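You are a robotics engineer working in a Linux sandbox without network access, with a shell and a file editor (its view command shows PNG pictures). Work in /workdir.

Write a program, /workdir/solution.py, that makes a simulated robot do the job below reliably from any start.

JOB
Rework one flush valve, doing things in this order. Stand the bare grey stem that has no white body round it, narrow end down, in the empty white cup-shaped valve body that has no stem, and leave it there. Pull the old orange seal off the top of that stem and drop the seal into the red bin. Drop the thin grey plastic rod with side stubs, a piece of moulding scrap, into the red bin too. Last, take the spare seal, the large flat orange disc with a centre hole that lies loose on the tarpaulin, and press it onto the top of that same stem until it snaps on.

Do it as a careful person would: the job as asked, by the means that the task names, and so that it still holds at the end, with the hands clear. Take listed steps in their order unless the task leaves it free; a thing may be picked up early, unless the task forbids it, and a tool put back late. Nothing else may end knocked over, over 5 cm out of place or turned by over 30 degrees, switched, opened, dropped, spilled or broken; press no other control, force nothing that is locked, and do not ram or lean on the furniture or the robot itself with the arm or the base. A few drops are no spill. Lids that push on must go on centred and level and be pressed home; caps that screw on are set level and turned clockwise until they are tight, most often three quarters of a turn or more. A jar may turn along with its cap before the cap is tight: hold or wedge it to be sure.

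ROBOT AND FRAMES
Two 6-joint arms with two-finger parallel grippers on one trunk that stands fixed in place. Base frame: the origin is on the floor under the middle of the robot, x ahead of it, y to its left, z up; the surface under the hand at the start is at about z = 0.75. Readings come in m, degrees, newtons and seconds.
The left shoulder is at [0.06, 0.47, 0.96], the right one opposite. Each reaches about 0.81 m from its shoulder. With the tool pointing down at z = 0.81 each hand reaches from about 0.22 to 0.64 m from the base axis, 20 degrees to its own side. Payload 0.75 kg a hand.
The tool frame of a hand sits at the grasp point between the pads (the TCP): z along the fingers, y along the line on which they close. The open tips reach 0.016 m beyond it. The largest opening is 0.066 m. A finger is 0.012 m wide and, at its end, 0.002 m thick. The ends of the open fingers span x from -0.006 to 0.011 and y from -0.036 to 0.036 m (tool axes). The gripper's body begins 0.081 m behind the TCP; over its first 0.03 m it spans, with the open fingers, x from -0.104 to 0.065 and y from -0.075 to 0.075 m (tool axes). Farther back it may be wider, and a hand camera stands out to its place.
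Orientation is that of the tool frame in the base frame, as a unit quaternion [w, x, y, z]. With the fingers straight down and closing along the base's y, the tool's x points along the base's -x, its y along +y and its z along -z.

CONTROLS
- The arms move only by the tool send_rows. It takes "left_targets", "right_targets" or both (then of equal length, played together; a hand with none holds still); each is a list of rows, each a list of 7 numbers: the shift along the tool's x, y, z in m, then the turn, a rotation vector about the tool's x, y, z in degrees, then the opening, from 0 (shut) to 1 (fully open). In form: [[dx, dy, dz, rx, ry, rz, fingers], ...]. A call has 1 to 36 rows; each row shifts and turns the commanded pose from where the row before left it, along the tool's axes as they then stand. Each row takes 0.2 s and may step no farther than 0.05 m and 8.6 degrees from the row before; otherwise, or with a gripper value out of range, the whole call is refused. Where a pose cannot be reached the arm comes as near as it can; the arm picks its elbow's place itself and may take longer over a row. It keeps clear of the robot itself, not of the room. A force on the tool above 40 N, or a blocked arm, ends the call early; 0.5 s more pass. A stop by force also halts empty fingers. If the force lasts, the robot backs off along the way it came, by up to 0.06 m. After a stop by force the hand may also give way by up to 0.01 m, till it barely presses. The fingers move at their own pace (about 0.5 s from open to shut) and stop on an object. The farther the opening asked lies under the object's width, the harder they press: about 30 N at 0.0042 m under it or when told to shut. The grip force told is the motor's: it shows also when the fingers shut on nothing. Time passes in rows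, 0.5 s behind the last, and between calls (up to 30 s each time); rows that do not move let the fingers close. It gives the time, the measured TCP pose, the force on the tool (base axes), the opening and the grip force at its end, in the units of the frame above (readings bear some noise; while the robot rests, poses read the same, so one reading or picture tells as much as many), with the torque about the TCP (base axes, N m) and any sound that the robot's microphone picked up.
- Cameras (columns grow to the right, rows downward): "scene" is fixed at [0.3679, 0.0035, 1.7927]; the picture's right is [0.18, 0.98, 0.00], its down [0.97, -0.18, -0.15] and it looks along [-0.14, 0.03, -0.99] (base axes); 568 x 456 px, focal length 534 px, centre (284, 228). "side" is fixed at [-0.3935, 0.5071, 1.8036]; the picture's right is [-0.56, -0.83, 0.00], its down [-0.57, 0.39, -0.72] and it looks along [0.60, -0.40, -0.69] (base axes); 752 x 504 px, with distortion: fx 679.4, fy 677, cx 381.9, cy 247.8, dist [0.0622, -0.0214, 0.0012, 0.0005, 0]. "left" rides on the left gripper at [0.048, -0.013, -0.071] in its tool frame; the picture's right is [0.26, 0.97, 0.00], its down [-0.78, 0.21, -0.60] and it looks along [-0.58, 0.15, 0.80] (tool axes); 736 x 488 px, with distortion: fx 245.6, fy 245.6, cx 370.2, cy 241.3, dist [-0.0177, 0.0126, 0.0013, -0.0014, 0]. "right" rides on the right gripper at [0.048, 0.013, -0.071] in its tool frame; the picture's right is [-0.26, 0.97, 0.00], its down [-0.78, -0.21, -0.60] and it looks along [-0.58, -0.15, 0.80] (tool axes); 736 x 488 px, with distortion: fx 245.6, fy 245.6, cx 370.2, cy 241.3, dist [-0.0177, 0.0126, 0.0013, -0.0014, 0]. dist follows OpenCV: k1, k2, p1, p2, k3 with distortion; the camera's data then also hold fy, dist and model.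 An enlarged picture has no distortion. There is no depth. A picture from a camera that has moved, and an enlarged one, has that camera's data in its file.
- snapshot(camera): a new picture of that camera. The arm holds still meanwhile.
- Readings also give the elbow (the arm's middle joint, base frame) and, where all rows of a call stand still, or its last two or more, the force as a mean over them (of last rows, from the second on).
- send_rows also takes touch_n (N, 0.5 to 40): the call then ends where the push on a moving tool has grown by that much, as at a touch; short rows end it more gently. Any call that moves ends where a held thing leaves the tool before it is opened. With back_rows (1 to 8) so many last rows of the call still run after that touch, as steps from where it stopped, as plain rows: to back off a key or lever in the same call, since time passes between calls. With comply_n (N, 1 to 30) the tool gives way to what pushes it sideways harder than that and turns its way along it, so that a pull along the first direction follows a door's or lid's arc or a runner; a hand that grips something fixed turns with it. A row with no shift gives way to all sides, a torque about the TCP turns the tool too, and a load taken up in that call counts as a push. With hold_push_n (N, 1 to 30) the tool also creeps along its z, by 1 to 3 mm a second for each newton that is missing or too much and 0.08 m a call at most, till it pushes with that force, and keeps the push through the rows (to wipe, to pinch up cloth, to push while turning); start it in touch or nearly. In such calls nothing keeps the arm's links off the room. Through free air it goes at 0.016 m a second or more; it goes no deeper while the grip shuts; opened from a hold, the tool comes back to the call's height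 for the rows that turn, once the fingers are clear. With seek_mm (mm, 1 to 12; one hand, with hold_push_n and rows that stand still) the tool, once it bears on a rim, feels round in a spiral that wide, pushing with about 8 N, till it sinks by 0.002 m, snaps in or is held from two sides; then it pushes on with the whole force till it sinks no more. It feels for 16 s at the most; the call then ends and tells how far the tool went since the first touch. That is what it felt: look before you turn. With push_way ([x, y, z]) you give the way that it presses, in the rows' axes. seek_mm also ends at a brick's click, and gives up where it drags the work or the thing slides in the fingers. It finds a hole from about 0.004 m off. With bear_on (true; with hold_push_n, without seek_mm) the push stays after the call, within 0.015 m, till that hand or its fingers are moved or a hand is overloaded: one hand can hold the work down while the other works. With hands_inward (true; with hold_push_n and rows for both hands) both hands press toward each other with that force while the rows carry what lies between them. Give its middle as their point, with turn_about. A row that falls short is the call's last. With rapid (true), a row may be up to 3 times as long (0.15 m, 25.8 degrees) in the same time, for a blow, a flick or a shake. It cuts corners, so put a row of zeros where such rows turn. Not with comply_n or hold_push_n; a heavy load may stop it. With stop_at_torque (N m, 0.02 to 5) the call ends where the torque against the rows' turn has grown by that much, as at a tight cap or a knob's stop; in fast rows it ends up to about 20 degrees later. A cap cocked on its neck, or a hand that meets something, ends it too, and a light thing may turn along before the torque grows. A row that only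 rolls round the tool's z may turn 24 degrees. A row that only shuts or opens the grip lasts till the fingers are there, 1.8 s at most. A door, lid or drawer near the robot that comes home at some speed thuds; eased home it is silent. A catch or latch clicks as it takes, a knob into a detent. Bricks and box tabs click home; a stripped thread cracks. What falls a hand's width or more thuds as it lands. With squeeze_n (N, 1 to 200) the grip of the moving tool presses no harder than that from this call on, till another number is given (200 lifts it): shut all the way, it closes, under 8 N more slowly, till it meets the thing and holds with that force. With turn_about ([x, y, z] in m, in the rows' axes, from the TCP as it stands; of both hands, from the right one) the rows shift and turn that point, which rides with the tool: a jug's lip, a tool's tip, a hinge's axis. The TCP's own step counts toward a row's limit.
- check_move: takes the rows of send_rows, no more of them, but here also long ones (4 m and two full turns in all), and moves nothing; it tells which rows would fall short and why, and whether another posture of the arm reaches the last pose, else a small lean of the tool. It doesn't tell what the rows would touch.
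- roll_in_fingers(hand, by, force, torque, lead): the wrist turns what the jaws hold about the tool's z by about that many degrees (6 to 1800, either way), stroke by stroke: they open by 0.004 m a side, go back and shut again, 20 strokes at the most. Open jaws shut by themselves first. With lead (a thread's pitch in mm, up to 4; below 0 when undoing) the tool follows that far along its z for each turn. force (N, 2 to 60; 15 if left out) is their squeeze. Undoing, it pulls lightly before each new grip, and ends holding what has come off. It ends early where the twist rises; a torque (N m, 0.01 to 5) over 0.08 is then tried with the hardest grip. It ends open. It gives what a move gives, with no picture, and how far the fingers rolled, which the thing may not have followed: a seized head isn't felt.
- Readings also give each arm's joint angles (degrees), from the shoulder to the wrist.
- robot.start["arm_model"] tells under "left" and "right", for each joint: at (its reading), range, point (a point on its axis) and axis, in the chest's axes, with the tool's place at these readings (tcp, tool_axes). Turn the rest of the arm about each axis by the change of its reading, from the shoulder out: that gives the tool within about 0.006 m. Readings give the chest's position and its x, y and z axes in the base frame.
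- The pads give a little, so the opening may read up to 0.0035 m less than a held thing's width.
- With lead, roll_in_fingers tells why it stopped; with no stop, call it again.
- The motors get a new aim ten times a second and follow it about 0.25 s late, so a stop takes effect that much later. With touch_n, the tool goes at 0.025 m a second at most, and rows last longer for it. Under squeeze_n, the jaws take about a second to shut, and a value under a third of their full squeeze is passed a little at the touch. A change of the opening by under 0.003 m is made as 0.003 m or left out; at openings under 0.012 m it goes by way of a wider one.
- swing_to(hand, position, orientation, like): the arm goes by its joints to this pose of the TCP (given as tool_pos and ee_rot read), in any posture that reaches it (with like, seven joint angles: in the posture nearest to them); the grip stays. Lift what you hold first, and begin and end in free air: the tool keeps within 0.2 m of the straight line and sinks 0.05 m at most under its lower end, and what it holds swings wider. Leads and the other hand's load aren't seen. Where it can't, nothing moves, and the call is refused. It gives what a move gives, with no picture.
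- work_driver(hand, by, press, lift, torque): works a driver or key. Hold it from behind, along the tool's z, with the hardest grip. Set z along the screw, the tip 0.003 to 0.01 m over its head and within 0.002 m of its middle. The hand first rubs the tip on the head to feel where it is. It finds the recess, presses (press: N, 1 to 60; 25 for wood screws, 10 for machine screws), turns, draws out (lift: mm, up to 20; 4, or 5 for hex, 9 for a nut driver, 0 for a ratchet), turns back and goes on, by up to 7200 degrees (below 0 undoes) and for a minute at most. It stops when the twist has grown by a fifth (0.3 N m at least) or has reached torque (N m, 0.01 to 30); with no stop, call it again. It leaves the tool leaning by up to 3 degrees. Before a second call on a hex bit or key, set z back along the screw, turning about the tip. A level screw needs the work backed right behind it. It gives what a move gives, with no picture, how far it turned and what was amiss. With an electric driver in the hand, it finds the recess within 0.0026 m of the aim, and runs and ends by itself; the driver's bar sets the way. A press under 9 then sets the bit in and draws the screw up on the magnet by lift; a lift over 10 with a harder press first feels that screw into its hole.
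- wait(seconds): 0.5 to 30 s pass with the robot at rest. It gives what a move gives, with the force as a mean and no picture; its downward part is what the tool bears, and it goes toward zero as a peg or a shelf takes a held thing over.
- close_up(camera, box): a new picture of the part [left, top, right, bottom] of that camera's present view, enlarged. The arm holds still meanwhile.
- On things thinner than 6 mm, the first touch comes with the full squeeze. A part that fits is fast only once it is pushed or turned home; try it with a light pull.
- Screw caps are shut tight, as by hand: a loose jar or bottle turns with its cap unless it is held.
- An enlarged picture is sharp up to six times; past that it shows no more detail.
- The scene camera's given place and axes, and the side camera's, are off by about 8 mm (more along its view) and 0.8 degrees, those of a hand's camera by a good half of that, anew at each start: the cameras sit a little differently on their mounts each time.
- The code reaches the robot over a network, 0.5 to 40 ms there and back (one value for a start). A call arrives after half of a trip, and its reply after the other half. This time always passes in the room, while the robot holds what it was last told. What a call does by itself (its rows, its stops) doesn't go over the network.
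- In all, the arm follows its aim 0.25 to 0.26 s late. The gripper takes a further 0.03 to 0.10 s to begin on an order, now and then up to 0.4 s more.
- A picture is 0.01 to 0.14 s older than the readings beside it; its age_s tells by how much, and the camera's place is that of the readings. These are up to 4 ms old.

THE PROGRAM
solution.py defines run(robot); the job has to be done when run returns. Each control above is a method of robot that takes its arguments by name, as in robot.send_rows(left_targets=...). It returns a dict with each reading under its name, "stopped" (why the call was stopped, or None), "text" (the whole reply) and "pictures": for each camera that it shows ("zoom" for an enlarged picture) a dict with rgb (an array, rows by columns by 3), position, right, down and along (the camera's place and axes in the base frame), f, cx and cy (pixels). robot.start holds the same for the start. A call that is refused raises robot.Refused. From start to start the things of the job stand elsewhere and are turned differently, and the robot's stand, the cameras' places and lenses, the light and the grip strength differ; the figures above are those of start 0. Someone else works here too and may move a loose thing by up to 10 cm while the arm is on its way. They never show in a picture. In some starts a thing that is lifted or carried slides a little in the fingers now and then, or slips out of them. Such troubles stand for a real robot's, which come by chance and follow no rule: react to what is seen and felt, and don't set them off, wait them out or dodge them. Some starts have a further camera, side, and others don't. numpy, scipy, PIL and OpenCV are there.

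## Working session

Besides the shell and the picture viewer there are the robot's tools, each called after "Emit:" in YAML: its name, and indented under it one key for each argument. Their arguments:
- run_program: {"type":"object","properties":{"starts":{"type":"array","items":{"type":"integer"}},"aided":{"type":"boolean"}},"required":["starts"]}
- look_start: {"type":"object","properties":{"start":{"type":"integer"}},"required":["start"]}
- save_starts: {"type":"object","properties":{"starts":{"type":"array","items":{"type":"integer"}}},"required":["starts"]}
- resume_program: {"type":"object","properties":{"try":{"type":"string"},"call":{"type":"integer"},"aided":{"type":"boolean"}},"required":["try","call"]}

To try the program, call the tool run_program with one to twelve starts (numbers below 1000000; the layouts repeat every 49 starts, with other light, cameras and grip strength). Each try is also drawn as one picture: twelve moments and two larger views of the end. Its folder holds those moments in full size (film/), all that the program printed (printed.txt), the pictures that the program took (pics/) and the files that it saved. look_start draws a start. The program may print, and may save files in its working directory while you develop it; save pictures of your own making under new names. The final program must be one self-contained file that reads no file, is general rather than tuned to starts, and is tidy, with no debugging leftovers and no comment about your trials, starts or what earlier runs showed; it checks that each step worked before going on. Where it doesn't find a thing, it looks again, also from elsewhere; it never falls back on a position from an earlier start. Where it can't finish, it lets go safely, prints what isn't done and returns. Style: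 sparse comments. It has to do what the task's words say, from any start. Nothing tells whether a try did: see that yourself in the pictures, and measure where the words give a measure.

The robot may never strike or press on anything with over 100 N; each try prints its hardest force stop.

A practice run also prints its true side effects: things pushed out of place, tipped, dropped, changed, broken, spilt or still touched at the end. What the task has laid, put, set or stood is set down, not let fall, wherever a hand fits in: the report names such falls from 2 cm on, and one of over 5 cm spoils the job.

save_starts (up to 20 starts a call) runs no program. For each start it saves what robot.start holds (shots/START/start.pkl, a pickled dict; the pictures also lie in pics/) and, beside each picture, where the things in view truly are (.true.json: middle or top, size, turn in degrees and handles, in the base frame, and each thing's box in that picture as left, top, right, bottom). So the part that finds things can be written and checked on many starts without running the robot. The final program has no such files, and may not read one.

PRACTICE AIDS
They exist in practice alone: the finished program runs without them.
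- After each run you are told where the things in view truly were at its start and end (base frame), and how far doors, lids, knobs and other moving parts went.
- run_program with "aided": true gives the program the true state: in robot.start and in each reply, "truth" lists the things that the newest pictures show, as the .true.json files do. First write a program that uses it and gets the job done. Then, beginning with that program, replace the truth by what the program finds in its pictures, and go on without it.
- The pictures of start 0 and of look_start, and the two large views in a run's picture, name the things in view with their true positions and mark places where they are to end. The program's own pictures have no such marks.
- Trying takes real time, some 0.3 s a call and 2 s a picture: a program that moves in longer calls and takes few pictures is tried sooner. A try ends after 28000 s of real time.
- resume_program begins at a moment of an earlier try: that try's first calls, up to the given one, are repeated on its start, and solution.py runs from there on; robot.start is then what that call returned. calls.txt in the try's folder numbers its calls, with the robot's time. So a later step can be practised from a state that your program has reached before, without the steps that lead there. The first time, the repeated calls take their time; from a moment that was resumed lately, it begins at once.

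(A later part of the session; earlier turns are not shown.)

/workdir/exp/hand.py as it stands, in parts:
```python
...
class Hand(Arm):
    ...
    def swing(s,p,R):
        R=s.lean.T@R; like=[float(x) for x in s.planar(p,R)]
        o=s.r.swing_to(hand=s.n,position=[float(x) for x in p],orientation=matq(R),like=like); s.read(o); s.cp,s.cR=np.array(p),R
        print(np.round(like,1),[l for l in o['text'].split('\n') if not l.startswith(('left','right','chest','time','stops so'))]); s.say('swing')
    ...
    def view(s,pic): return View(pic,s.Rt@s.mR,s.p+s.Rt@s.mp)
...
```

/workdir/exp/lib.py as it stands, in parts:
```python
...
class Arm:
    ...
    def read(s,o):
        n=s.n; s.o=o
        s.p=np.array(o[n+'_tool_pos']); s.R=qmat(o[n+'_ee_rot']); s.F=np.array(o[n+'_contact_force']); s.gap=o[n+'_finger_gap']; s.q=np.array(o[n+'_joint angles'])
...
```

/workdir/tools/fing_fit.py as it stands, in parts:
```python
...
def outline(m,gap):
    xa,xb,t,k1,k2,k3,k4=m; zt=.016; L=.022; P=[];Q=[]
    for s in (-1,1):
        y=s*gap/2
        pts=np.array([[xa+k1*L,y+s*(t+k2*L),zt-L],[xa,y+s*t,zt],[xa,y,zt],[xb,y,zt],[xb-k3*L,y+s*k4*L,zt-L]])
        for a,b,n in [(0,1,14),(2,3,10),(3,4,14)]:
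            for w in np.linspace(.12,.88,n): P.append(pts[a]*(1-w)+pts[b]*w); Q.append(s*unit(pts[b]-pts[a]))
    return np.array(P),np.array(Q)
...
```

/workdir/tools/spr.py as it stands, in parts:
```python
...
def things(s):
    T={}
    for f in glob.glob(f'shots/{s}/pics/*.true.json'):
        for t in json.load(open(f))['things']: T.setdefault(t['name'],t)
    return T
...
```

View /workdir/v/g.png

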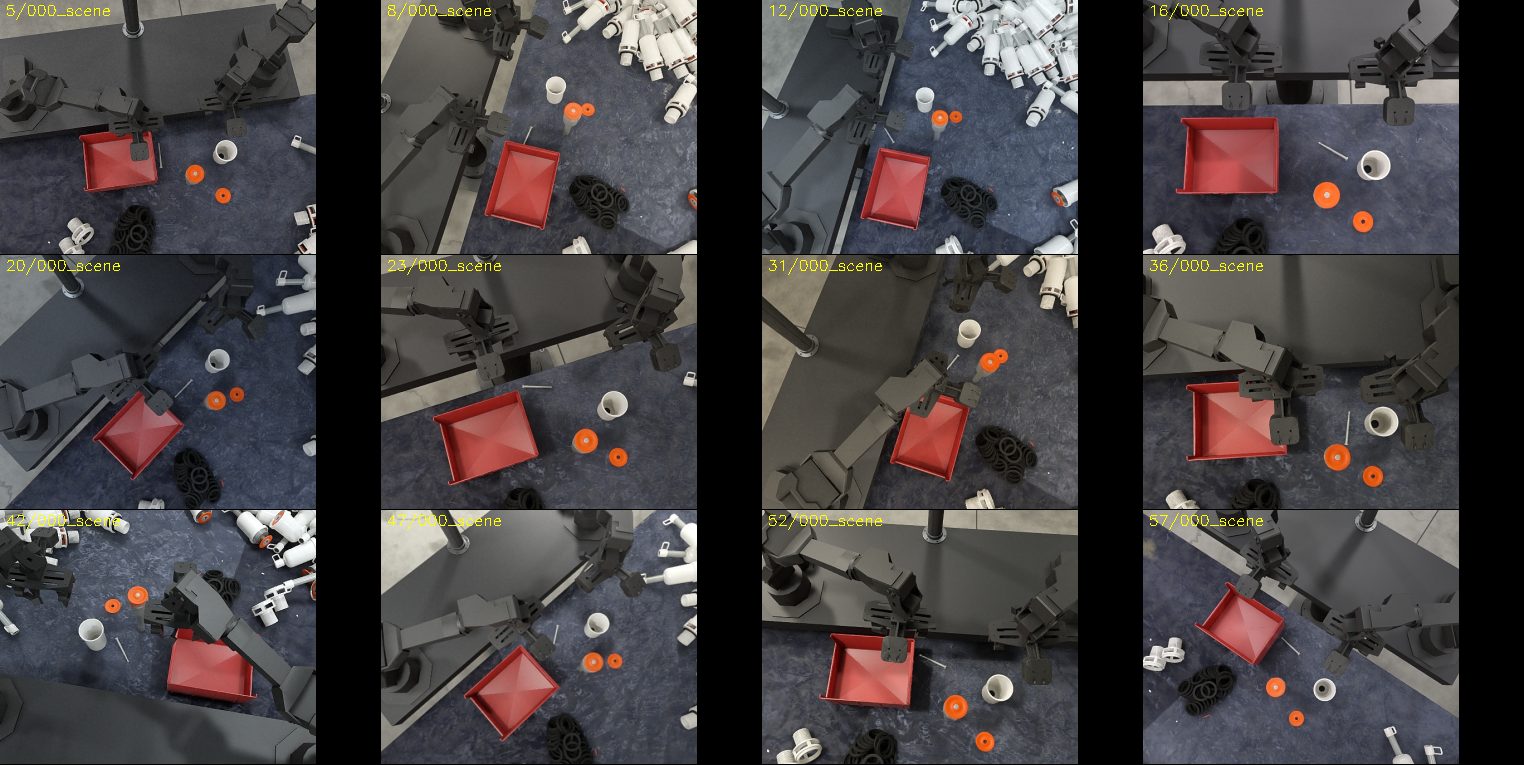

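```bash
mkdir -p /workdir/src; cd /workdir; cat > src/a_head.py <<'EOF'
"""Rework one flush valve: stem into its body, old seal and sprue into the bin, spare seal on."""
from collections import namedtuple
from itertools import product
from types import SimpleNamespace

import cv2
import numpy as np
from scipy.ndimage import map_coordinates
from scipy.optimize import least_squares
from scipy.spatial.transform import Rotation

UP = np.array([0, 0, 1.0])
FLAT = np.array([1, 1, 0.0])
TABLE = 0.75
BENCH = ((0.16, -0.42), (0.76, 0.50))

# Round parts: outline as (radius, height) about a centre, that centre's height, and colour.
Round = namedtuple("Round", "outline height paint")
DISC = ((0.0283, 0.00175), (0.029, 0.0009), (0.029, -0.0009), (0.0283, -0.00175))
SEAL = Round(DISC, 0.235, "orange")
SEAL_FROM_BELOW = Round(DISC, 0.235, "red")
SPARE = Round(DISC, 0.002, "orange")
FLANGE = Round(((0.029, 0), (0.0295, -0.001), (0.0295, -0.003)), 0.211, "pale")
CUP = Round(((0.0385, 0), (0.039, -0.001), (0.039, -0.012), (0.034, -0.108), (0.028, -0.118)),
            0.118, "pale")
SPRUE_LENGTH, SPRUE_RADIUS = 0.099, 0.003
BIN_SIZE = np.array([0.20, 0.26, 0.125])


class Trouble(Exception):
    """A step did not go as it should."""


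def norm(v):
    return float(np.linalg.norm(v))


def unit(v):
    return np.asarray(v, float) / np.linalg.norm(v)


def turn(rotvec):
    return Rotation.from_rotvec(rotvec).as_matrix()


def rotvec(matrix):
    return Rotation.from_matrix(matrix).as_rotvec()


def bearing(angle):
    return np.array([np.cos(angle), np.sin(angle), 0])


def tilt_to(axis):
    side = np.cross(UP, axis)
    return turn(side / max(norm(side), 1e-12) * np.arctan2(norm(side), axis[2]))


def degrees_between(a, b):
    return np.degrees(np.arccos(np.clip(unit(a) @ unit(b), -1, 1)))

EOF
cat > src/b_vision.py <<'EOF'

# ---------------------------------------------------------------- seeing

def blur(image, sigma):
    return cv2.GaussianBlur(image, (0, 0), sigma)


def sample(image, uv):
    return map_coordinates(image, [uv[..., 1], uv[..., 0]], order=1, mode="nearest")


def peaks(score, count, spacing):
    score = score.copy()
    for _ in range(count):
        i, j = np.unravel_index(score.argmax(), score.shape)
        yield i, j, score[i, j]
        score[max(0, i - spacing):i + spacing, max(0, j - spacing):j + spacing] = -9


def edges(image, uv, normal, reach):
    """The steepest rise along each normal, to a fraction of a pixel, and its height."""
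    offsets = np.arange(-reach, reach + 0.1, 0.25)
    line = uv[:, None] + offsets[None, :, None] * normal[:, None]
    rise = sample(image, line + normal[:, None]) - sample(image, line - normal[:, None])
    best = rise.argmax(1)
    i, j = np.arange(len(best)), np.clip(best, 2, len(offsets) - 3)
    a, b, c = rise[i, j - 2], rise[i, j], rise[i, j + 2]
    shift = offsets[j] + 0.5 * np.clip((a - c) / np.minimum(2 * (a - 2 * b + c), -1e-9), -1, 1)
    return uv + shift[:, None] * normal, b * (j == best)


class View:
    """A picture with the pose of its camera."""

    def __init__(self, picture, axes=None, place=None):
        self.rgb = picture["rgb"]
        self.size = np.array(self.rgb.shape[1::-1])
        given = np.column_stack([picture["right"], picture["down"], picture["along"]])
        self.axes = given if axes is None else axes
        self.place = np.array(picture["position"], float) if place is None else place
        self.focal = np.array([picture["f"], picture.get("fy", picture["f"])])
        self.middle = np.array([picture["cx"], picture["cy"]])
        self.dist = picture.get("dist")

    def pixels(self, rays):
        xy = rays[..., :2] / np.maximum(rays[..., 2:], 1e-3)
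        if self.dist is not None:
            k1, k2, p1, p2, k3 = self.dist
            x, y = xy[..., 0], xy[..., 1]
            r = np.minimum(x * x + y * y, 4)
            k = 1 + r * (k1 + r * (k2 + r * k3))
            xy = np.stack([x * k + 2 * p1 * x * y + p2 * (r + 2 * x * x),
                           y * k + p1 * (r + 2 * y * y) + 2 * p2 * x * y], -1)
        return xy * self.focal + self.middle

    def project(self, points):
        return self.pixels((np.asarray(points) - self.place) @ self.axes)

    def inside(self, uv, margin=0):
        return ((uv > margin) & (uv < self.size - 1 - margin)).all(-1)

    def scale(self, point):
        return self.focal[0] / max((point - self.place) @ self.axes[:, 2], 0.03)

    def paint(self, name):
        r, g, b = cv2.split(self.rgb.astype("f4"))
        if name == "pale":
            return np.minimum(np.minimum(r, g), b) / 255
        amount = {"red": r - g, "orange": np.minimum(r - b, 4 * (g - b)),
                  "crimson": r - g - 2 * np.maximum(g - b - 0.05 * r, 0)}[name]
        return np.clip(amount / (r + 40), 0, 1)

    def plan(self, image, z, area, cell):
        """The image laid flat on the plane at height z: values, where seen, and the points."""
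        (x0, y0), (x1, y1) = area
        x, y = np.meshgrid(np.arange(x0, x1, cell), np.arange(y0, y1, cell), indexing="ij")
        points = np.stack([x, y, np.full_like(x, z)], -1)
        uv = self.project(points)
        smooth = blur(image, np.clip(0.4 * cell * self.scale(points.mean((0, 1))), 0.3, 3))
        return sample(smooth, uv), self.inside(uv), points


def around(point, radius):
    return point[:2] - radius, point[:2] + radius


def silhouette(view, part, centre, axis, count=120):
    """Points on a round part's outline, in its own frame, and their outward normals in the view."""
    a = np.linspace(0, 2 * np.pi, 180, endpoint=False)
    points = np.concatenate([np.c_[r * np.cos(a), r * np.sin(a), 0 * a + z] for r, z in part.outline])
    uv = view.project(points @ tilt_to(axis).T + centre)
    hull = cv2.convexHull(uv.astype("f4"), returnPoints=False)[:, 0]
    hull = np.r_[hull, hull[0]]
    sides = np.diff(uv[hull], axis=0)
    lengths = np.linalg.norm(sides, axis=1) + 1e-9
    ends = np.cumsum(lengths)
    along = (np.arange(count) + 0.5) / count * ends[-1]
    i = np.searchsorted(ends, along)
    w = ((ends[i] - along) / lengths[i])[:, None]
    return (points[hull[i]] * w + points[hull[i + 1]] * (1 - w),
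            np.c_[sides[i, 1], -sides[i, 0]] / lengths[i, None])


def fit_round(view, image, part, centre, axis=UP, stiffness=3):
    """Centre and axis of a round part from its outline; fit is the share of the outline found."""
    base, state = tilt_to(axis), np.r_[centre, 0, 0]

    def place(points, s):
        return view.project(points @ tilt_to(unit(base @ [s[3], s[4], 1])).T + s[:3])

    widest = np.clip(0.004 * view.scale(centre), 3, 14)
    for reach in np.geomspace(widest, 2.5, 4):
        points, out = silhouette(view, part, state[:3], unit(base @ [state[3], state[4], 1]))
        found, rise = edges(image, place(points, state), -out, reach)
        ok = (rise > 0.05) & view.inside(found, 3)
        if ok.sum() < 25:
            return None
        result = least_squares(
            lambda s: np.r_[((place(points[ok], s) - found[ok]) * out[ok]).sum(1), s[3:] * stiffness],
            state, x_scale=[1e-3] * 3 + [0.02] * 2, loss="cauchy", f_scale=max(0.5, reach / 6),
            max_nfev=25)
        state = result.x
    return SimpleNamespace(centre=state[:3], axis=unit(base @ [state[3], state[4], 1]),
                           fit=(abs(result.fun[:-2]) < 1).sum() / len(points))


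def locate_round(view, part, guess, span, axis=UP):
    """The round part within span of a guess, whatever its height."""
    image = view.paint(part.paint)
    distance, radius = norm(guess - view.place), part.outline[1][0]
    ray = unit(guess - view.place)
    across = unit(np.cross(view.axes[:, 1], ray))
    steps = np.arange(-span, span + 1e-9, radius / 10)
    shifts = np.stack(np.meshgrid(steps, steps, distance * np.linspace(-0.18, 0.18, 7)), -1)
    shifts = shifts.reshape(-1, 3) @ np.array([across, np.cross(ray, across), ray])
    points, out = silhouette(view, part, guess, axis, 32)
    width = max(1.5, 0.1 * radius * view.scale(guess))
    soft = blur(image, width / 2)
    uv = view.project((points @ tilt_to(axis).T + guess)[None] + shifts[:, None])
    step = np.clip(sample(soft, uv - width * out) - sample(soft, uv + width * out), -0.2, 0.2)
    best = (step * view.inside(uv)).mean(1).argmax()
    return fit_round(view, blur(image, 1), part, guess + shifts[best], axis)


def find_round(view, part, area):
    """The best upright round part at its proper height anywhere in the area, or None."""
    cell, radius, image = 0.002, part.outline[1][0], view.paint(part.paint)
    flat, seen, points = view.plan(image, TABLE + part.height, area, cell)
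    slope = np.gradient(blur(flat, 1))
    size = np.hypot(*slope) + 0.02
    x, y = np.mgrid[-26:27, -26:27] * cell
    r = np.hypot(x, y) + 1e-9
    ring = np.exp(-0.5 * ((r - radius) / cell) ** 2)
    score = sum(cv2.filter2D((g * seen / size).astype("f4"), -1, -ring * k / r / ring.sum(),
                             borderType=cv2.BORDER_CONSTANT) for g, k in zip(slope, (x, y)))
    best, sharp = None, blur(image, 0.8)
    for i, j, value in peaks(score, 6, 12):
        found = fit_round(view, sharp, part, points[i, j], stiffness=30) if value > 0.2 else None
        if found is None or found.fit < 0.6 or degrees_between(found.axis, UP) > 12:
            continue
        ray = found.centre - view.place
        if abs(found.centre[2] - points[i, j, 2]) > 0.02 + 0.05 * norm(ray):
            continue
        if part.paint == "orange":
            a = np.linspace(0, 2 * np.pi, 24)
            face = found.centre + 0.013 * np.c_[np.cos(a), np.sin(a), 0 * a]
            if np.median(sample(image, view.project(face))) < 0.3:
                continue
        found.centre = view.place + ray * (points[i, j, 2] - view.place[2]) / ray[2]
        found.rank = found.fit + value
        if best is None or found.rank > best.rank:
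            best = found
    return best

EOF
cat > tools/env2.py <<'EOF'
import os,json,pickle,glob,sys
sys.path.insert(0,'/workdir')
for _f in sorted(glob.glob('/workdir/src/[a-y]_*.py')): exec(open(_f).read())
np.set_printoptions(precision=4,suppress=True,linewidth=200)
from tools.spr import things
def loadpic(path):
    d=json.load(open(path.replace('.png','.json'))); d['rgb']=cv2.imread(path)[:,:,::-1].copy()
    for k in ('position','right','down','along'): d[k]=np.array(d[k])
    return d
def draw(v,*uvs):
    im=v.rgb[:,:,::-1].copy()
    for uv in uvs:
        for u in np.reshape(uv,(-1,2)): cv2.circle(im,(int(round(u[0]*8)),int(round(u[1]*8))),8,(0,255,0),-1,cv2.LINE_AA,3)
    return im
def sheet(ims,out='v/g.png',nc=5,w=380,h=330):
    T=[]
    for im in ims:
        s=min(w/im.shape[1],h/im.shape[0]); im=cv2.resize(im,None,fx=s,fy=s,interpolation=cv2.INTER_AREA); c=np.zeros((h+1,w+1,3),'u1'); c[:im.shape[0],:im.shape[1]]=im; T.append(c)
    while len(T)%nc: T.append(T[0]*0)
    cv2.imwrite(out,np.vstack([np.hstack(T[i:i+nc]) for i in range(0,len(T),nc)]))
def start(s): return pickle.load(open(f'/workdir/shots/{s}/start.pkl','rb'))
EOF
cat > tools/t_round.py <<'EOF'
exec(open('/workdir/tools/env2.py').read())
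from multiprocessing import Pool
import time
def one(s):
    d=start(s); T=things(s); S=np.array(T['orange seal']['centre']); out=[]
    for cam in ('scene','side','left','right'):
        v=View(d['pictures'][cam])
        for n,part,P in (('seal',SEAL,S),('spare',SPARE,S+[.07,.12,-.233]),('cup',CUP,S+[-.08,.14,-.117])):
            f=find_round(v,part,BENCH)
            out.append((s,cam,n,None if f is None else (norm(f.centre-P),f.fit,f.rank,f.centre)))
    return out
if __name__=='__main__':
    t=time.time(); R=sum(Pool(os.cpu_count()).map(one,range(60)),[]); print(time.time()-t,os.cpu_count())
    for cam in ('scene','side','left','right'):
        for n in ('seal','spare','cup'):
            r=[x for x in R if x[1]==cam and x[2]==n]; good=[x[3] for x in r if x[3] and x[3][0]<.07]
            print(cam,n,'good',len(good),'maxerr %.3f minfit %.2f minrank %.2f'%(max(g[0] for g in good),min(g[1] for g in good),min(g[2] for g in good)) if good else '','none',[x[0] for x in r if not x[3]] if cam=='scene' else '','wrong',[(x[0],round(x[3][1],2),round(x[3][2],2)) for x in r if x[3] and x[3][0]>=.07])
EOF
OMP_NUM_THREADS=1 python3 tools/t_round.py 2>&1 | sed 's/np.float64//g'
```

```text
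62.28574347496033 2
scene seal good 60 maxerr 0.028 minfit 0.85 minrank 1.56 none [] wrong []
scene spare good 60 maxerr 0.033 minfit 0.74 minrank 1.39 none [] wrong []
scene cup good 60 maxerr 0.029 minfit 0.73 minrank 1.28 none [] wrong []
side seal good 60 maxerr 0.025 minfit 0.93 minrank 1.69 none  wrong []
side spare good 55 maxerr 0.022 minfit 0.62 minrank 1.14 none  wrong []
side cup good 60 maxerr 0.030 minfit 0.62 minrank 1.08 none  wrong []
left seal good 7 maxerr 0.032 minfit 0.64 minrank 1.27 none  wrong []
left spare good 60 maxerr 0.060 minfit 0.78 minrank 1.56 none  wrong []
left cup good 60 maxerr 0.043 minfit 0.65 minrank 1.10 none  wrong []
right seal good 0  none  wrong [(1, (0.61), (0.91)), (5, (0.64), (0.92)), (7, (0.67), (0.96)), (11, (0.63), (0.98)), (19, (0.62), (1.08)), (25, (0.63), (0.95)), (28, (0.62), (0.96)), (35, (0.61), (1.07)), (40, (0.62), (1.09)), (41, (0.63), (1.03)), (59, (0.62), (1.04))]
right spare good 10 maxerr 0.053 minfit 0.66 minrank 1.27 none  wrong []
right cup good 47 maxerr 0.046 minfit 0.60 minrank 1.00 none  wrong []
```

```bash
cd /workdir; python3 - <<'EOF'
s=open('src/b_vision.py').read()
s=s.replace("""        if best is None or found.rank > best.rank:""","""        if found.rank > (best.rank if best else 1.15):""")
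s+='''
def find_sprue(view, area, z=TABLE + SPRUE_RADIUS, shortest=0.085):
    """The thin pale rod on the plane at height z: its centre, direction and seen length."""
    cell = 0.001
    flat, seen, points = view.plan(view.paint("pale"), z, area, cell)
    ridge = cv2.morphologyEx(np.log(flat + 0.04), cv2.MORPH_TOPHAT,
                             cv2.getStructuringElement(cv2.MORPH_ELLIPSE, (17, 17)))
    best = None
    for level in (0.3, 0.4, 0.5, 0.65, 0.8):
        count, labels, stats, _ = cv2.connectedComponentsWithStats(((ridge > level) & seen).astype("u1"))
        for k in range(1, count):
            if not 150 < stats[k, cv2.CC_STAT_AREA] < 1100:
                continue
            blob = labels == k
            middle = points[blob].mean(0)
            along, across, _ = np.linalg.svd(points[blob] - middle, full_matrices=False)[2]
            s, t = (points[blob] - middle) @ along, (points[blob] - middle) @ across
            length = np.ptp(s)
            if not shortest < length < 0.116 or t.std() > 0.0032:
                continue
            centre = middle + along * (s.max() + s.min()) / 2
            line = centre + np.linspace(-0.4, 0.4, 20)[:, None] * length * along
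            on, left, right = (sample(flat, ((line + d * across)[:, :2] - area[0])[:, ::-1] / cell)
                               for d in (0, 0.009, -0.009))
            contrast = np.percentile(np.log((on + 0.04) / (np.maximum(left, right) + 0.04)), 25)
            rank = contrast - 10 * abs(length - SPRUE_LENGTH) - abs(contrast / 2 - level) / 4
            if contrast > 0.3 and np.median(on) > 0.25 and (best is None or rank > best.rank):
                best = SimpleNamespace(centre=centre, axis=along, length=length, rank=rank)
    return best


def bin_corners(centre, yaw):
    """The bin's hull; it is lower at its open front."""
    shape = [(x, y, z) for x in (-0.5, 0.5)
             for y, z in ((0.5, 0), (0.5, 1), (-0.3, 1), (-0.5, 0.55), (-0.5, 0))]
    return (shape * BIN_SIZE) @ turn(yaw * UP).T + [centre[0], centre[1], TABLE]


def find_bin(view):
    red = cv2.morphologyEx((view.paint("crimson") > 0.3).astype("u1"), cv2.MORPH_OPEN, np.ones((3, 3)))
    flat, seen, points = view.plan(red.astype("f4"), TABLE + 0.06, BENCH, 0.005)
    share = cv2.boxFilter((flat * seen).astype("f4"), -1, (41, 41), borderType=cv2.BORDER_CONSTANT)
    i, j, value = next(peaks(share, 1, 1))
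    if value < 0.4:
        return None
    count, labels, stats, _ = cv2.connectedComponentsWithStats(red)
    near = np.zeros_like(red)
    cv2.fillConvexPoly(near, cv2.convexHull(view.project(bin_corners(points[i, j], 0)).astype("i4")), 1)
    parts = [k for k in np.unique(labels[near > 0]) if k and stats[k, cv2.CC_STAT_AREA] > 60]
    outline = cv2.convexHull(np.argwhere(np.isin(labels, parts))[:, ::-1].astype("f4"))[:, 0]
    ways = np.array([bearing(a)[:2] for a in np.linspace(0, 2 * np.pi, 72, endpoint=False)]).T
    extent = (outline @ ways).max(0)
    whole = view.inside(outline[(outline @ ways).argmax(0)], 2)

    def misfit(s):
        return ((view.project(bin_corners(s, s[2])) @ ways).max(0) - extent)[whole]

    tolerance = 0.004 * view.scale(points[i, j])
    result = min((least_squares(misfit, [*points[i, j, :2], yaw], x_scale=[0.01, 0.01, 0.1],
                                loss="cauchy", f_scale=tolerance) for yaw in np.arange(8) * np.pi / 4),
                 key=lambda r: r.cost)
    fit = (abs(result.fun) < 2 * tolerance).sum() / len(whole)
    return SimpleNamespace(centre=np.r_[result.x[:2], TABLE], yaw=result.x[2], fit=fit) if fit > 0.5 else None

'''
open('src/b_vision.py','w').write(s)
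EOF
cat > tools/t_spr.py <<'EOF'
exec(open('/workdir/tools/env2.py').read())
from multiprocessing import Pool
import time
def one(s):
    d=start(s); T=things(s); out=[]
    for cam in ('scene','side','left','right'):
        v=View(d['pictures'][cam]); f=find_sprue(v,BENCH); b=find_bin(v); P=np.array(T['plastic sprue']['centre']); B=np.array(T['reject bin']['centre'])
        out.append((s,cam,'sprue',None if f is None else (norm(f.centre-P),f.rank,f.length,abs(np.degrees(np.arcsin(np.cross(f.axis,bearing(np.radians(T['plastic sprue']['yaw'])))[2]))))))
        rel=norm(((b.centre-B)-(f.centre-P))[:2]) if b and f and norm(f.centre-P)<.07 else 0
        out.append((s,cam,'bin',None if b is None else (norm((b.centre-B)[:2]),b.fit,rel,abs((np.degrees(b.yaw)+180)%360-180))))
    return out
if __name__=='__main__':
    t=time.time(); R=sum(Pool(os.cpu_count()).map(one,range(60)),[]); print(time.time()-t,os.cpu_count())
    for cam in ('scene','side','left','right'):
        for n in ('sprue','bin'):
            r=[x for x in R if x[1]==cam and x[2]==n]; good=np.array([x[3] for x in r if x[3] and x[3][0]<.07])
            print(cam,n,'good',len(good),*((good.min(0),np.median(good,0),good.max(0)) if len(good) else ()),'none',[x[0] for x in r if not x[3]] if cam=='scene' else '','wrong',[(x[0],round(x[3][1],2),round(x[3][2],3)) for x in r if x[3] and x[3][0]>=.07])
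EOF
OMP_NUM_THREADS=1 python3 tools/t_spr.py 2>&1 | sed 's/np.float[0-9]*//g'
```

```text
30.590996265411377 2
scene sprue good 57 [0.0022 0.2517 0.0863 0.0029] [0.0132 0.8051 0.1008 0.3537] [0.029  0.9877 0.1035 1.3226] none [31] wrong [(8, (0.25), (0.102)), (47, (0.47), (0.103))]
scene bin good 58 [0.0012 0.5278 0.     0.0522] [  0.0135   0.8403   0.0061 179.1581] [  0.0372   1.       0.026  179.9989] none [34, 50] wrong []
side sprue good 45 [0.0027 0.4165 0.0891 0.0021] [0.0088 0.7694 0.1003 0.4579] [0.0276 1.1986 0.1038 1.1098] none  wrong [(0, (0.46), (0.114)), (12, (0.37), (0.102)), (41, (0.42), (0.095)), (42, (0.26), (0.107)), (46, (0.83), (0.104)), (47, (0.38), (0.111)), (56, (0.85), (0.088)), (57, (0.28), (0.115)), (59, (0.22), (0.087))]
side bin good 60 [0.0015 0.5694 0.     0.0709] [  0.0159   0.8194   0.0084 178.3421] [  0.0497   1.       0.0446 179.9906] none  wrong []
left sprue good 48 [0.0018 0.4624 0.0873 0.1029] [0.0177 0.8064 0.0997 1.5771] [0.0591 1.1803 0.1039 6.5257] none  wrong []
left bin good 0 none  wrong []
right sprue good 42 [0.0027 0.4836 0.0952 0.1094] [0.0186 0.7694 0.0997 1.4545] [0.0528 0.9688 0.1066 4.2673] none  wrong [(1, (0.31), (0.1)), (13, (0.58), (0.095)), (14, (0.23), (0.105)), (18, (0.22), (0.093)), (22, (0.37), (0.1)), (25, (0.41), (0.1)), (39, (0.47), (0.095)), (45, (0.37), (0.114)), (49, (0.3), (0.092))]
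right bin good 50 [0.0014 0.5972 0.     0.3242] [  0.0162   0.6944   0.0082 177.9374] [  0.0467   0.9028   0.0278 179.8789] none  wrong []
```

```bash
cd /workdir; cat > /tmp/t.py <<'EOF'
exec(open('/workdir/tools/env2.py').read())
ims=[]
for s,cam in ((16,'scene'),(16,'side'),(12,'side'),(23,'right'),(8,'scene'),(47,'scene'),(46,'side'),(56,'side')):
    v=View(start(s)['pictures'][cam]); T=things(s); B=np.array(T['reject bin']['centre'])
    if len(ims)<4:
        C=np.array(list(product((-.1,.1),(-.13,.13),(-.0625,.0625))))+B; uv=v.project(C); im=draw(v,uv); lo=np.maximum(uv.min(0)-20,0).astype(int); hi=(uv.max(0)+20).astype(int)
    else:
        f=find_sprue(v,BENCH); print(f); uv=v.project(f.centre+np.outer([-.06,.06],f.axis)); im=draw(v,uv); lo=np.maximum(uv.mean(0)-80,0).astype(int); hi=lo+160
    ims.append(im[lo[1]:hi[1],lo[0]:hi[0]])
sheet(ims,nc=4,w=380,h=330)
EOF
python3 /tmp/t.py
```

```text
namespace(centre=array([ 0.5292, -0.245 ,  0.753 ]), axis=array([-0.0064, -1.    ,  0.    ]), length=np.float64(0.1020043008195162), rank=np.float64(0.25148582233309735))
namespace(centre=array([ 0.2455, -0.3285,  0.753 ]), axis=array([-0.0046, -1.    , -0.    ]), length=np.float64(0.10300817177020243), rank=np.float64(0.47266387131584386))
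namespace(centre=array([ 0.2119, -0.3776,  0.753 ]), axis=array([ 0.9996, -0.0272,  0.    ]), length=np.float64(0.10420609997720291), rank=np.float64(0.8313905514269303))
namespace(centre=array([ 0.3148, -0.315 ,  0.753 ]), axis=array([ 0.011 , -0.9999, -0.    ]), length=np.float64(0.08799471513868935), rank=np.float64(0.8488132558704979))
```

View /workdir/v/g.png

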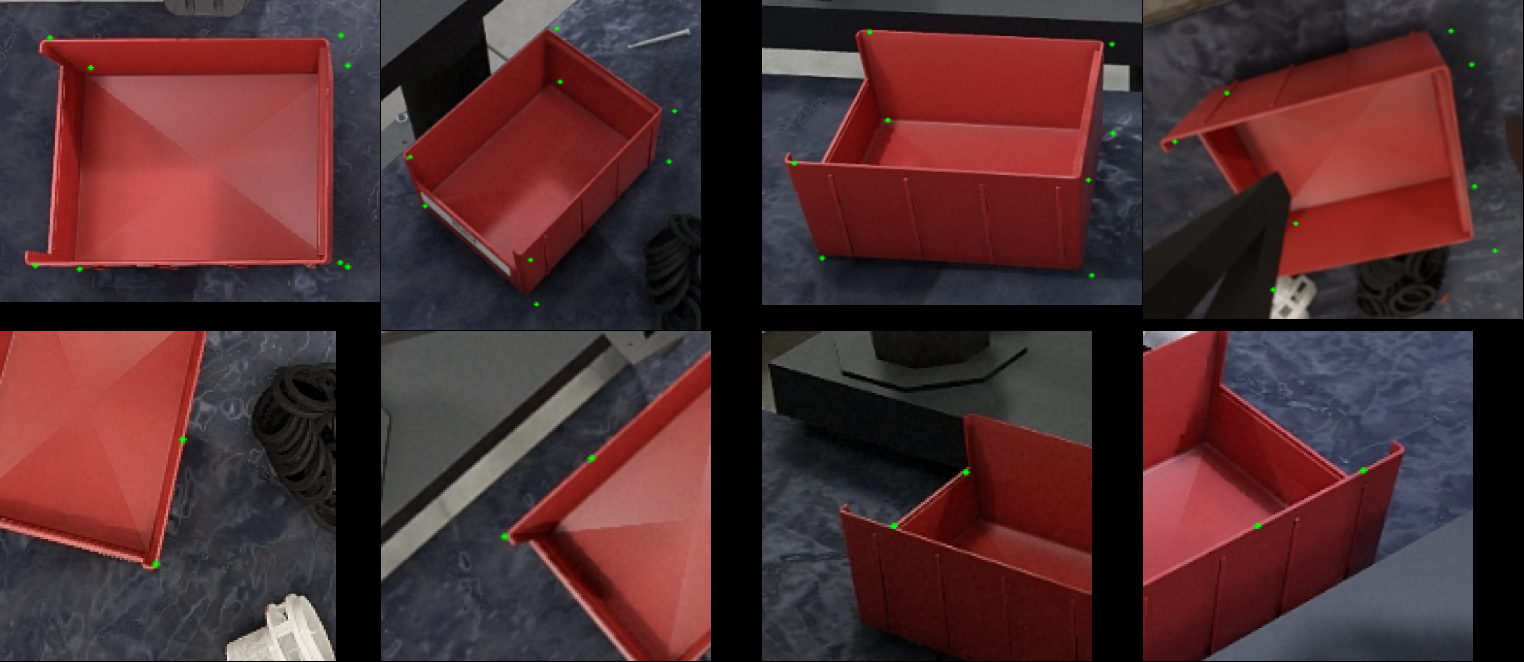

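```bash
cd /workdir; cat > /tmp/t.py <<'EOF'
exec(open('/workdir/tools/env2.py').read())
ways=np.array([bearing(a)[:2] for a in np.linspace(0,2*np.pi,72,endpoint=False)]).T
D=[]
for s in range(0,60,2):
    d=start(s); T=things(s); S=np.array(T['orange seal']['centre']); B=np.array(T['reject bin']['centre'])*FLAT+TABLE*UP
    for cam in ('scene','side'):
        v=View(d['pictures'][cam]); P=[S,S+[.07,.12,-.233],S+[-.08,.14,-.117],np.array(T['plastic sprue']['centre'])]
        F=[find_round(v,p,around(x,.1)) for p,x in zip((SEAL,SPARE,CUP),P)]+[find_sprue(v,around(P[3],.1))]
        if any(f is None for f in F): continue
        uv=v.project([f.centre for f in F]); A,p0=v.axes.copy(),v.place.copy()
        def res(e):
            v.axes=A@turn(e[3:]); v.place=p0+e[:3]; return np.r_[(v.project(P)-uv).ravel()/.4,e[:3]/.008,e[3:]/.01]
        res(least_squares(res,np.zeros(6),x_scale=1e-3).x)
        red=cv2.morphologyEx((v.paint('crimson')>.3).astype('u1'),cv2.MORPH_OPEN,np.ones((3,3)))
        n,l,st,_=cv2.connectedComponentsWithStats(red); k=1+st[1:,4].argmax(); o=np.argwhere(l==k)[:,::-1]
        D.append((v,B,(o@ways).max(0)))
def res(x):
    C=np.array([(sx*x[0],y,x[6]) for sx in (-1,1) for y in x[1:3]]+[(sx*x[3],y,0) for sx in (-1,1) for y in x[4:6]])
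    return np.concatenate([(v.project(C+B)@ways).max(0)-e for v,B,e in D])
r=least_squares(res,[.1,-.13,.13,.1,-.13,.13,.125],x_scale=.01,loss='cauchy',f_scale=1); print(len(D),r.x,np.median(abs(r.fun)))
# plate edge: rectify a few
ims=[]
for s in (16,12):
  for cam in ('scene','side'):
    v=View(start(s)['pictures'][cam]); 
    pts=[(x,y,z) for y in np.arange(-.5,.6,.02) for x,z in ((.16,.75),(.16,.8),(.16,.85))]
    ims.append(draw(v,v.project(pts)))
sheet(ims,nc=2,w=700,h=470)
EOF
OMP_NUM_THREADS=1 python3 /tmp/t.py
```

```text
48 [ 0.0987 -0.129   0.129   0.0937 -0.1217  0.1239  0.1238] 1.0233516565966454
```

View /workdir/v/g.png

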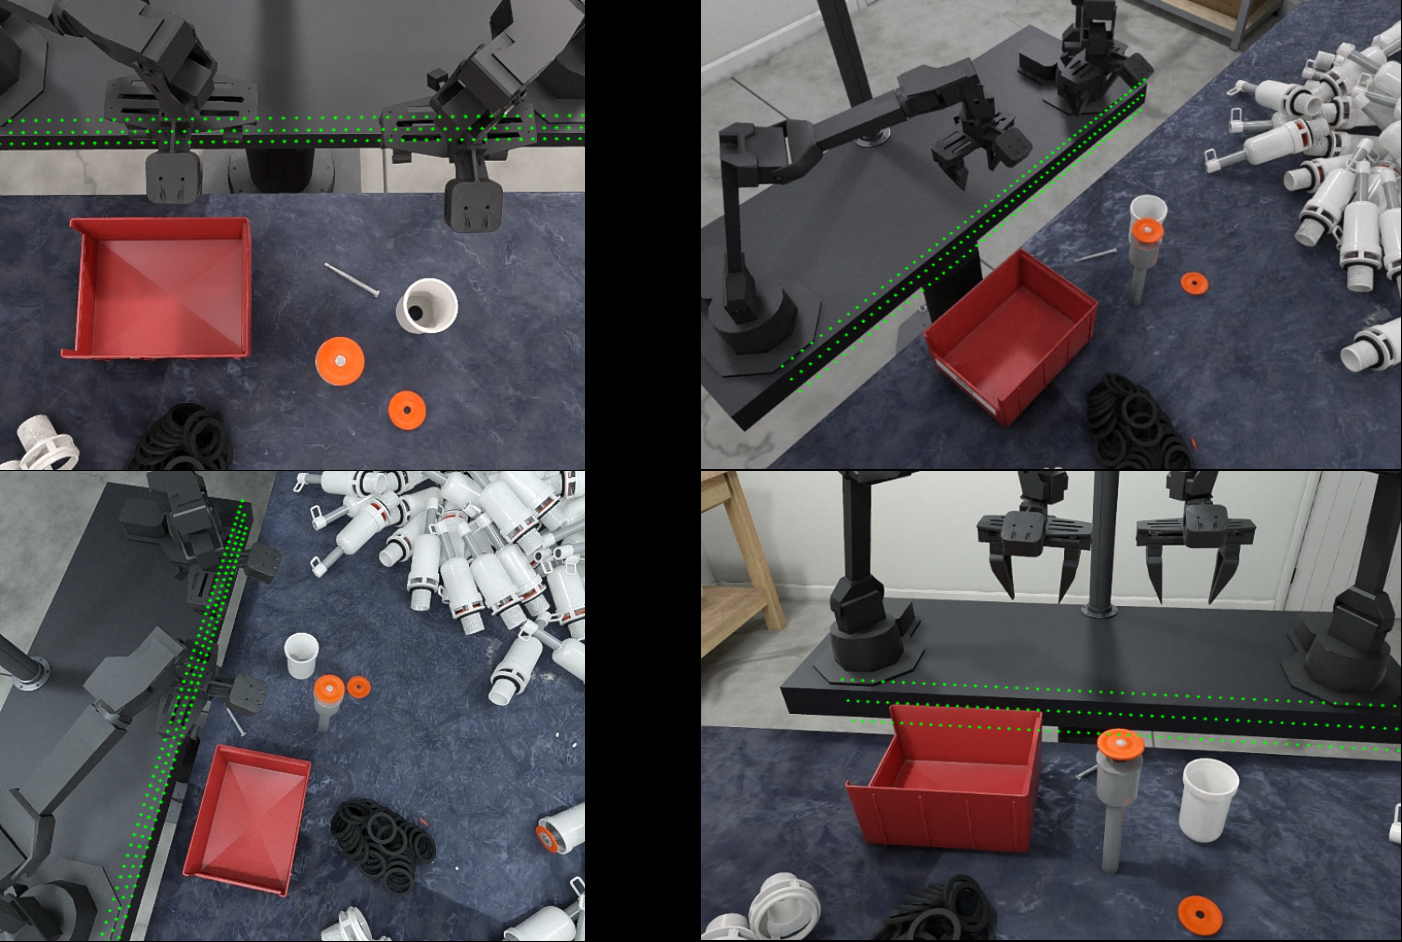

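```bash
cd /workdir; python3 - <<'EOF'
s=open('src/b_vision.py').read()
a=s.index('def bin_corners'); b=s.index('def find_bin')
s=s[:a]+'''def bin_corners(centre, yaw):
    shape = [(x * w, y * w, z) for x, y in product((-0.5, 0.5), repeat=2) for z, w in ((0, 0.94), (1, 0.99))]
    return (shape * BIN_SIZE) @ turn(yaw * UP).T + [centre[0], centre[1], TABLE]


'''+s[b:]
s=s.replace("for yaw in np.arange(8) * np.pi / 4","for yaw in np.arange(4) * np.pi / 4")
s=s.replace("""            if contrast > 0.3 and np.median(on) > 0.25 and (best is None or rank > best.rank):
""","""            grey = np.median(sample(red, view.project(line))) < 0.12
            if grey and np.median(on) > 0.25 and contrast > 0.3 and rank > (best.rank if best else 0):
""").replace("""    best = None
    for level in""","""    best, red = None, view.paint("red")
    for level in""")
s+='''
def fingertip_outline(gap):
    points, tangents = [], []
    for side in (-1, 1):
        y = side * gap / 2
        corners = np.array([[0.0130, y + side * 0.01065, -0.006], [0.0084, y + side * 0.0013, 0.016],
                            [0.0084, y, 0.016], [-0.0018, y, 0.016],
                            [-0.0091, y + side * 0.00195, -0.006]])
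        for a, b, count in ((0, 1, 14), (2, 3, 10), (3, 4, 14)):
            for w in np.linspace(0.12, 0.88, count):
                points.append(corners[a] * (1 - w) + corners[b] * w)
                tangents.append(side * unit(corners[b] - corners[a]))
    return np.array(points), np.array(tangents)


def fit_mount(views, gaps):
    """A hand camera's true pose in the tool frame, from where it sees the fingertips."""
    shots = []
    for view, gap in zip(views, gaps):
        points, tangents = fingertip_outline(gap)
        way = view.project(points + 1e-4 * tangents) - view.project(points)
        normals = np.c_[-way[:, 1], way[:, 0]] / np.linalg.norm(way, axis=1)[:, None]
        shots.append((view, (points - view.place) @ view.axes, normals,
                      np.log(view.rgb.max(2).astype("f4") + 12)))
    shifts = np.mgrid[-14:14.1:0.8, -12:12.1:0.8, -26:26:2].reshape(3, -1).T / 1000
    score = 0
    for view, rays, normals, image in shots:
        uv, soft = view.pixels(rays[None, ::2] - shifts[:, None]), blur(image, 2.5)
        step = sample(soft, uv + 4 * normals[::2]) - sample(soft, uv - 4 * normals[::2])
        score = score + np.clip(step, -0.3, 0.3).mean(1)
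    error = np.r_[shifts[score.argmax()], 0, 0, 0]
    spread = np.array([0.006, 0.006, 0.012, 0.009, 0.009, 0.009])

    def place(view, rays, e):
        return view.pixels((rays - e[:3]) @ turn(e[3:]))

    for reach in (10, 6, 3):
        found = [edges(blur(image, 1), place(view, rays, error), normals, reach)
                 for view, rays, normals, image in shots]
        result = least_squares(
            lambda e: np.concatenate([((place(view, rays, e) - uv) * normals).sum(1)[rise > 0.1]
                                      for (view, rays, normals, _), (uv, rise) in zip(shots, found)]
                                     + [e / spread]),
            error, x_scale=1e-3, loss="soft_l1", f_scale=0.7)
        error = result.x
    view = views[0]
    return SimpleNamespace(axes=view.axes @ turn(error[3:]), place=view.place + view.axes @ error[:3],
                           fit=(abs(result.fun[:-6]) < 1).sum() / sum(len(shot[1]) for shot in shots))

'''
open('src/b_vision.py','w').write(s)
EOF
OMP_NUM_THREADS=1 python3 tools/t_spr.py 2>&1 | sed 's/np.float[0-9]*//g'
```

```text
23.632381916046143 2
scene sprue good 56 [0.0022 0.6538 0.0863 0.0029] [0.0132 0.8062 0.1008 0.3594] [0.029  0.9877 0.1035 1.3226] none [8, 31, 47, 54] wrong []
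scene bin good 54 [0.0029 0.5417 0.     0.0425] [0.0113 0.8819 0.0034 0.5116] [  0.0522   1.       0.0419 179.9841] none [0, 28, 34, 46, 50, 56] wrong []
side sprue good 46 [0.0027 0.4165 0.0891 0.0021] [0.0088 0.7639 0.1003 0.4627] [0.0276 1.1986 0.1038 1.1098] none  wrong []
side bin good 59 [0.0023 0.6944 0.     0.0018] [0.0088 1.     0.0026 0.516 ] [  0.0306   1.       0.0115 179.9856] none  wrong []
left sprue good 47 [0.0018 0.5638 0.0873 0.1029] [0.0179 0.807  0.0997 1.5614] [0.0591 1.1803 0.1039 5.6268] none  wrong []
left bin good 0 none  wrong []
right sprue good 42 [0.0027 0.4836 0.0952 0.1094] [0.0186 0.7694 0.0997 1.4545] [0.0528 0.9688 0.1066 4.2673] none  wrong []
right bin good 50 [0.001  0.5417 0.     0.0488] [0.0135 0.8472 0.0061 1.607 ] [  0.0489   1.       0.0273 177.5093] none  wrong []
```

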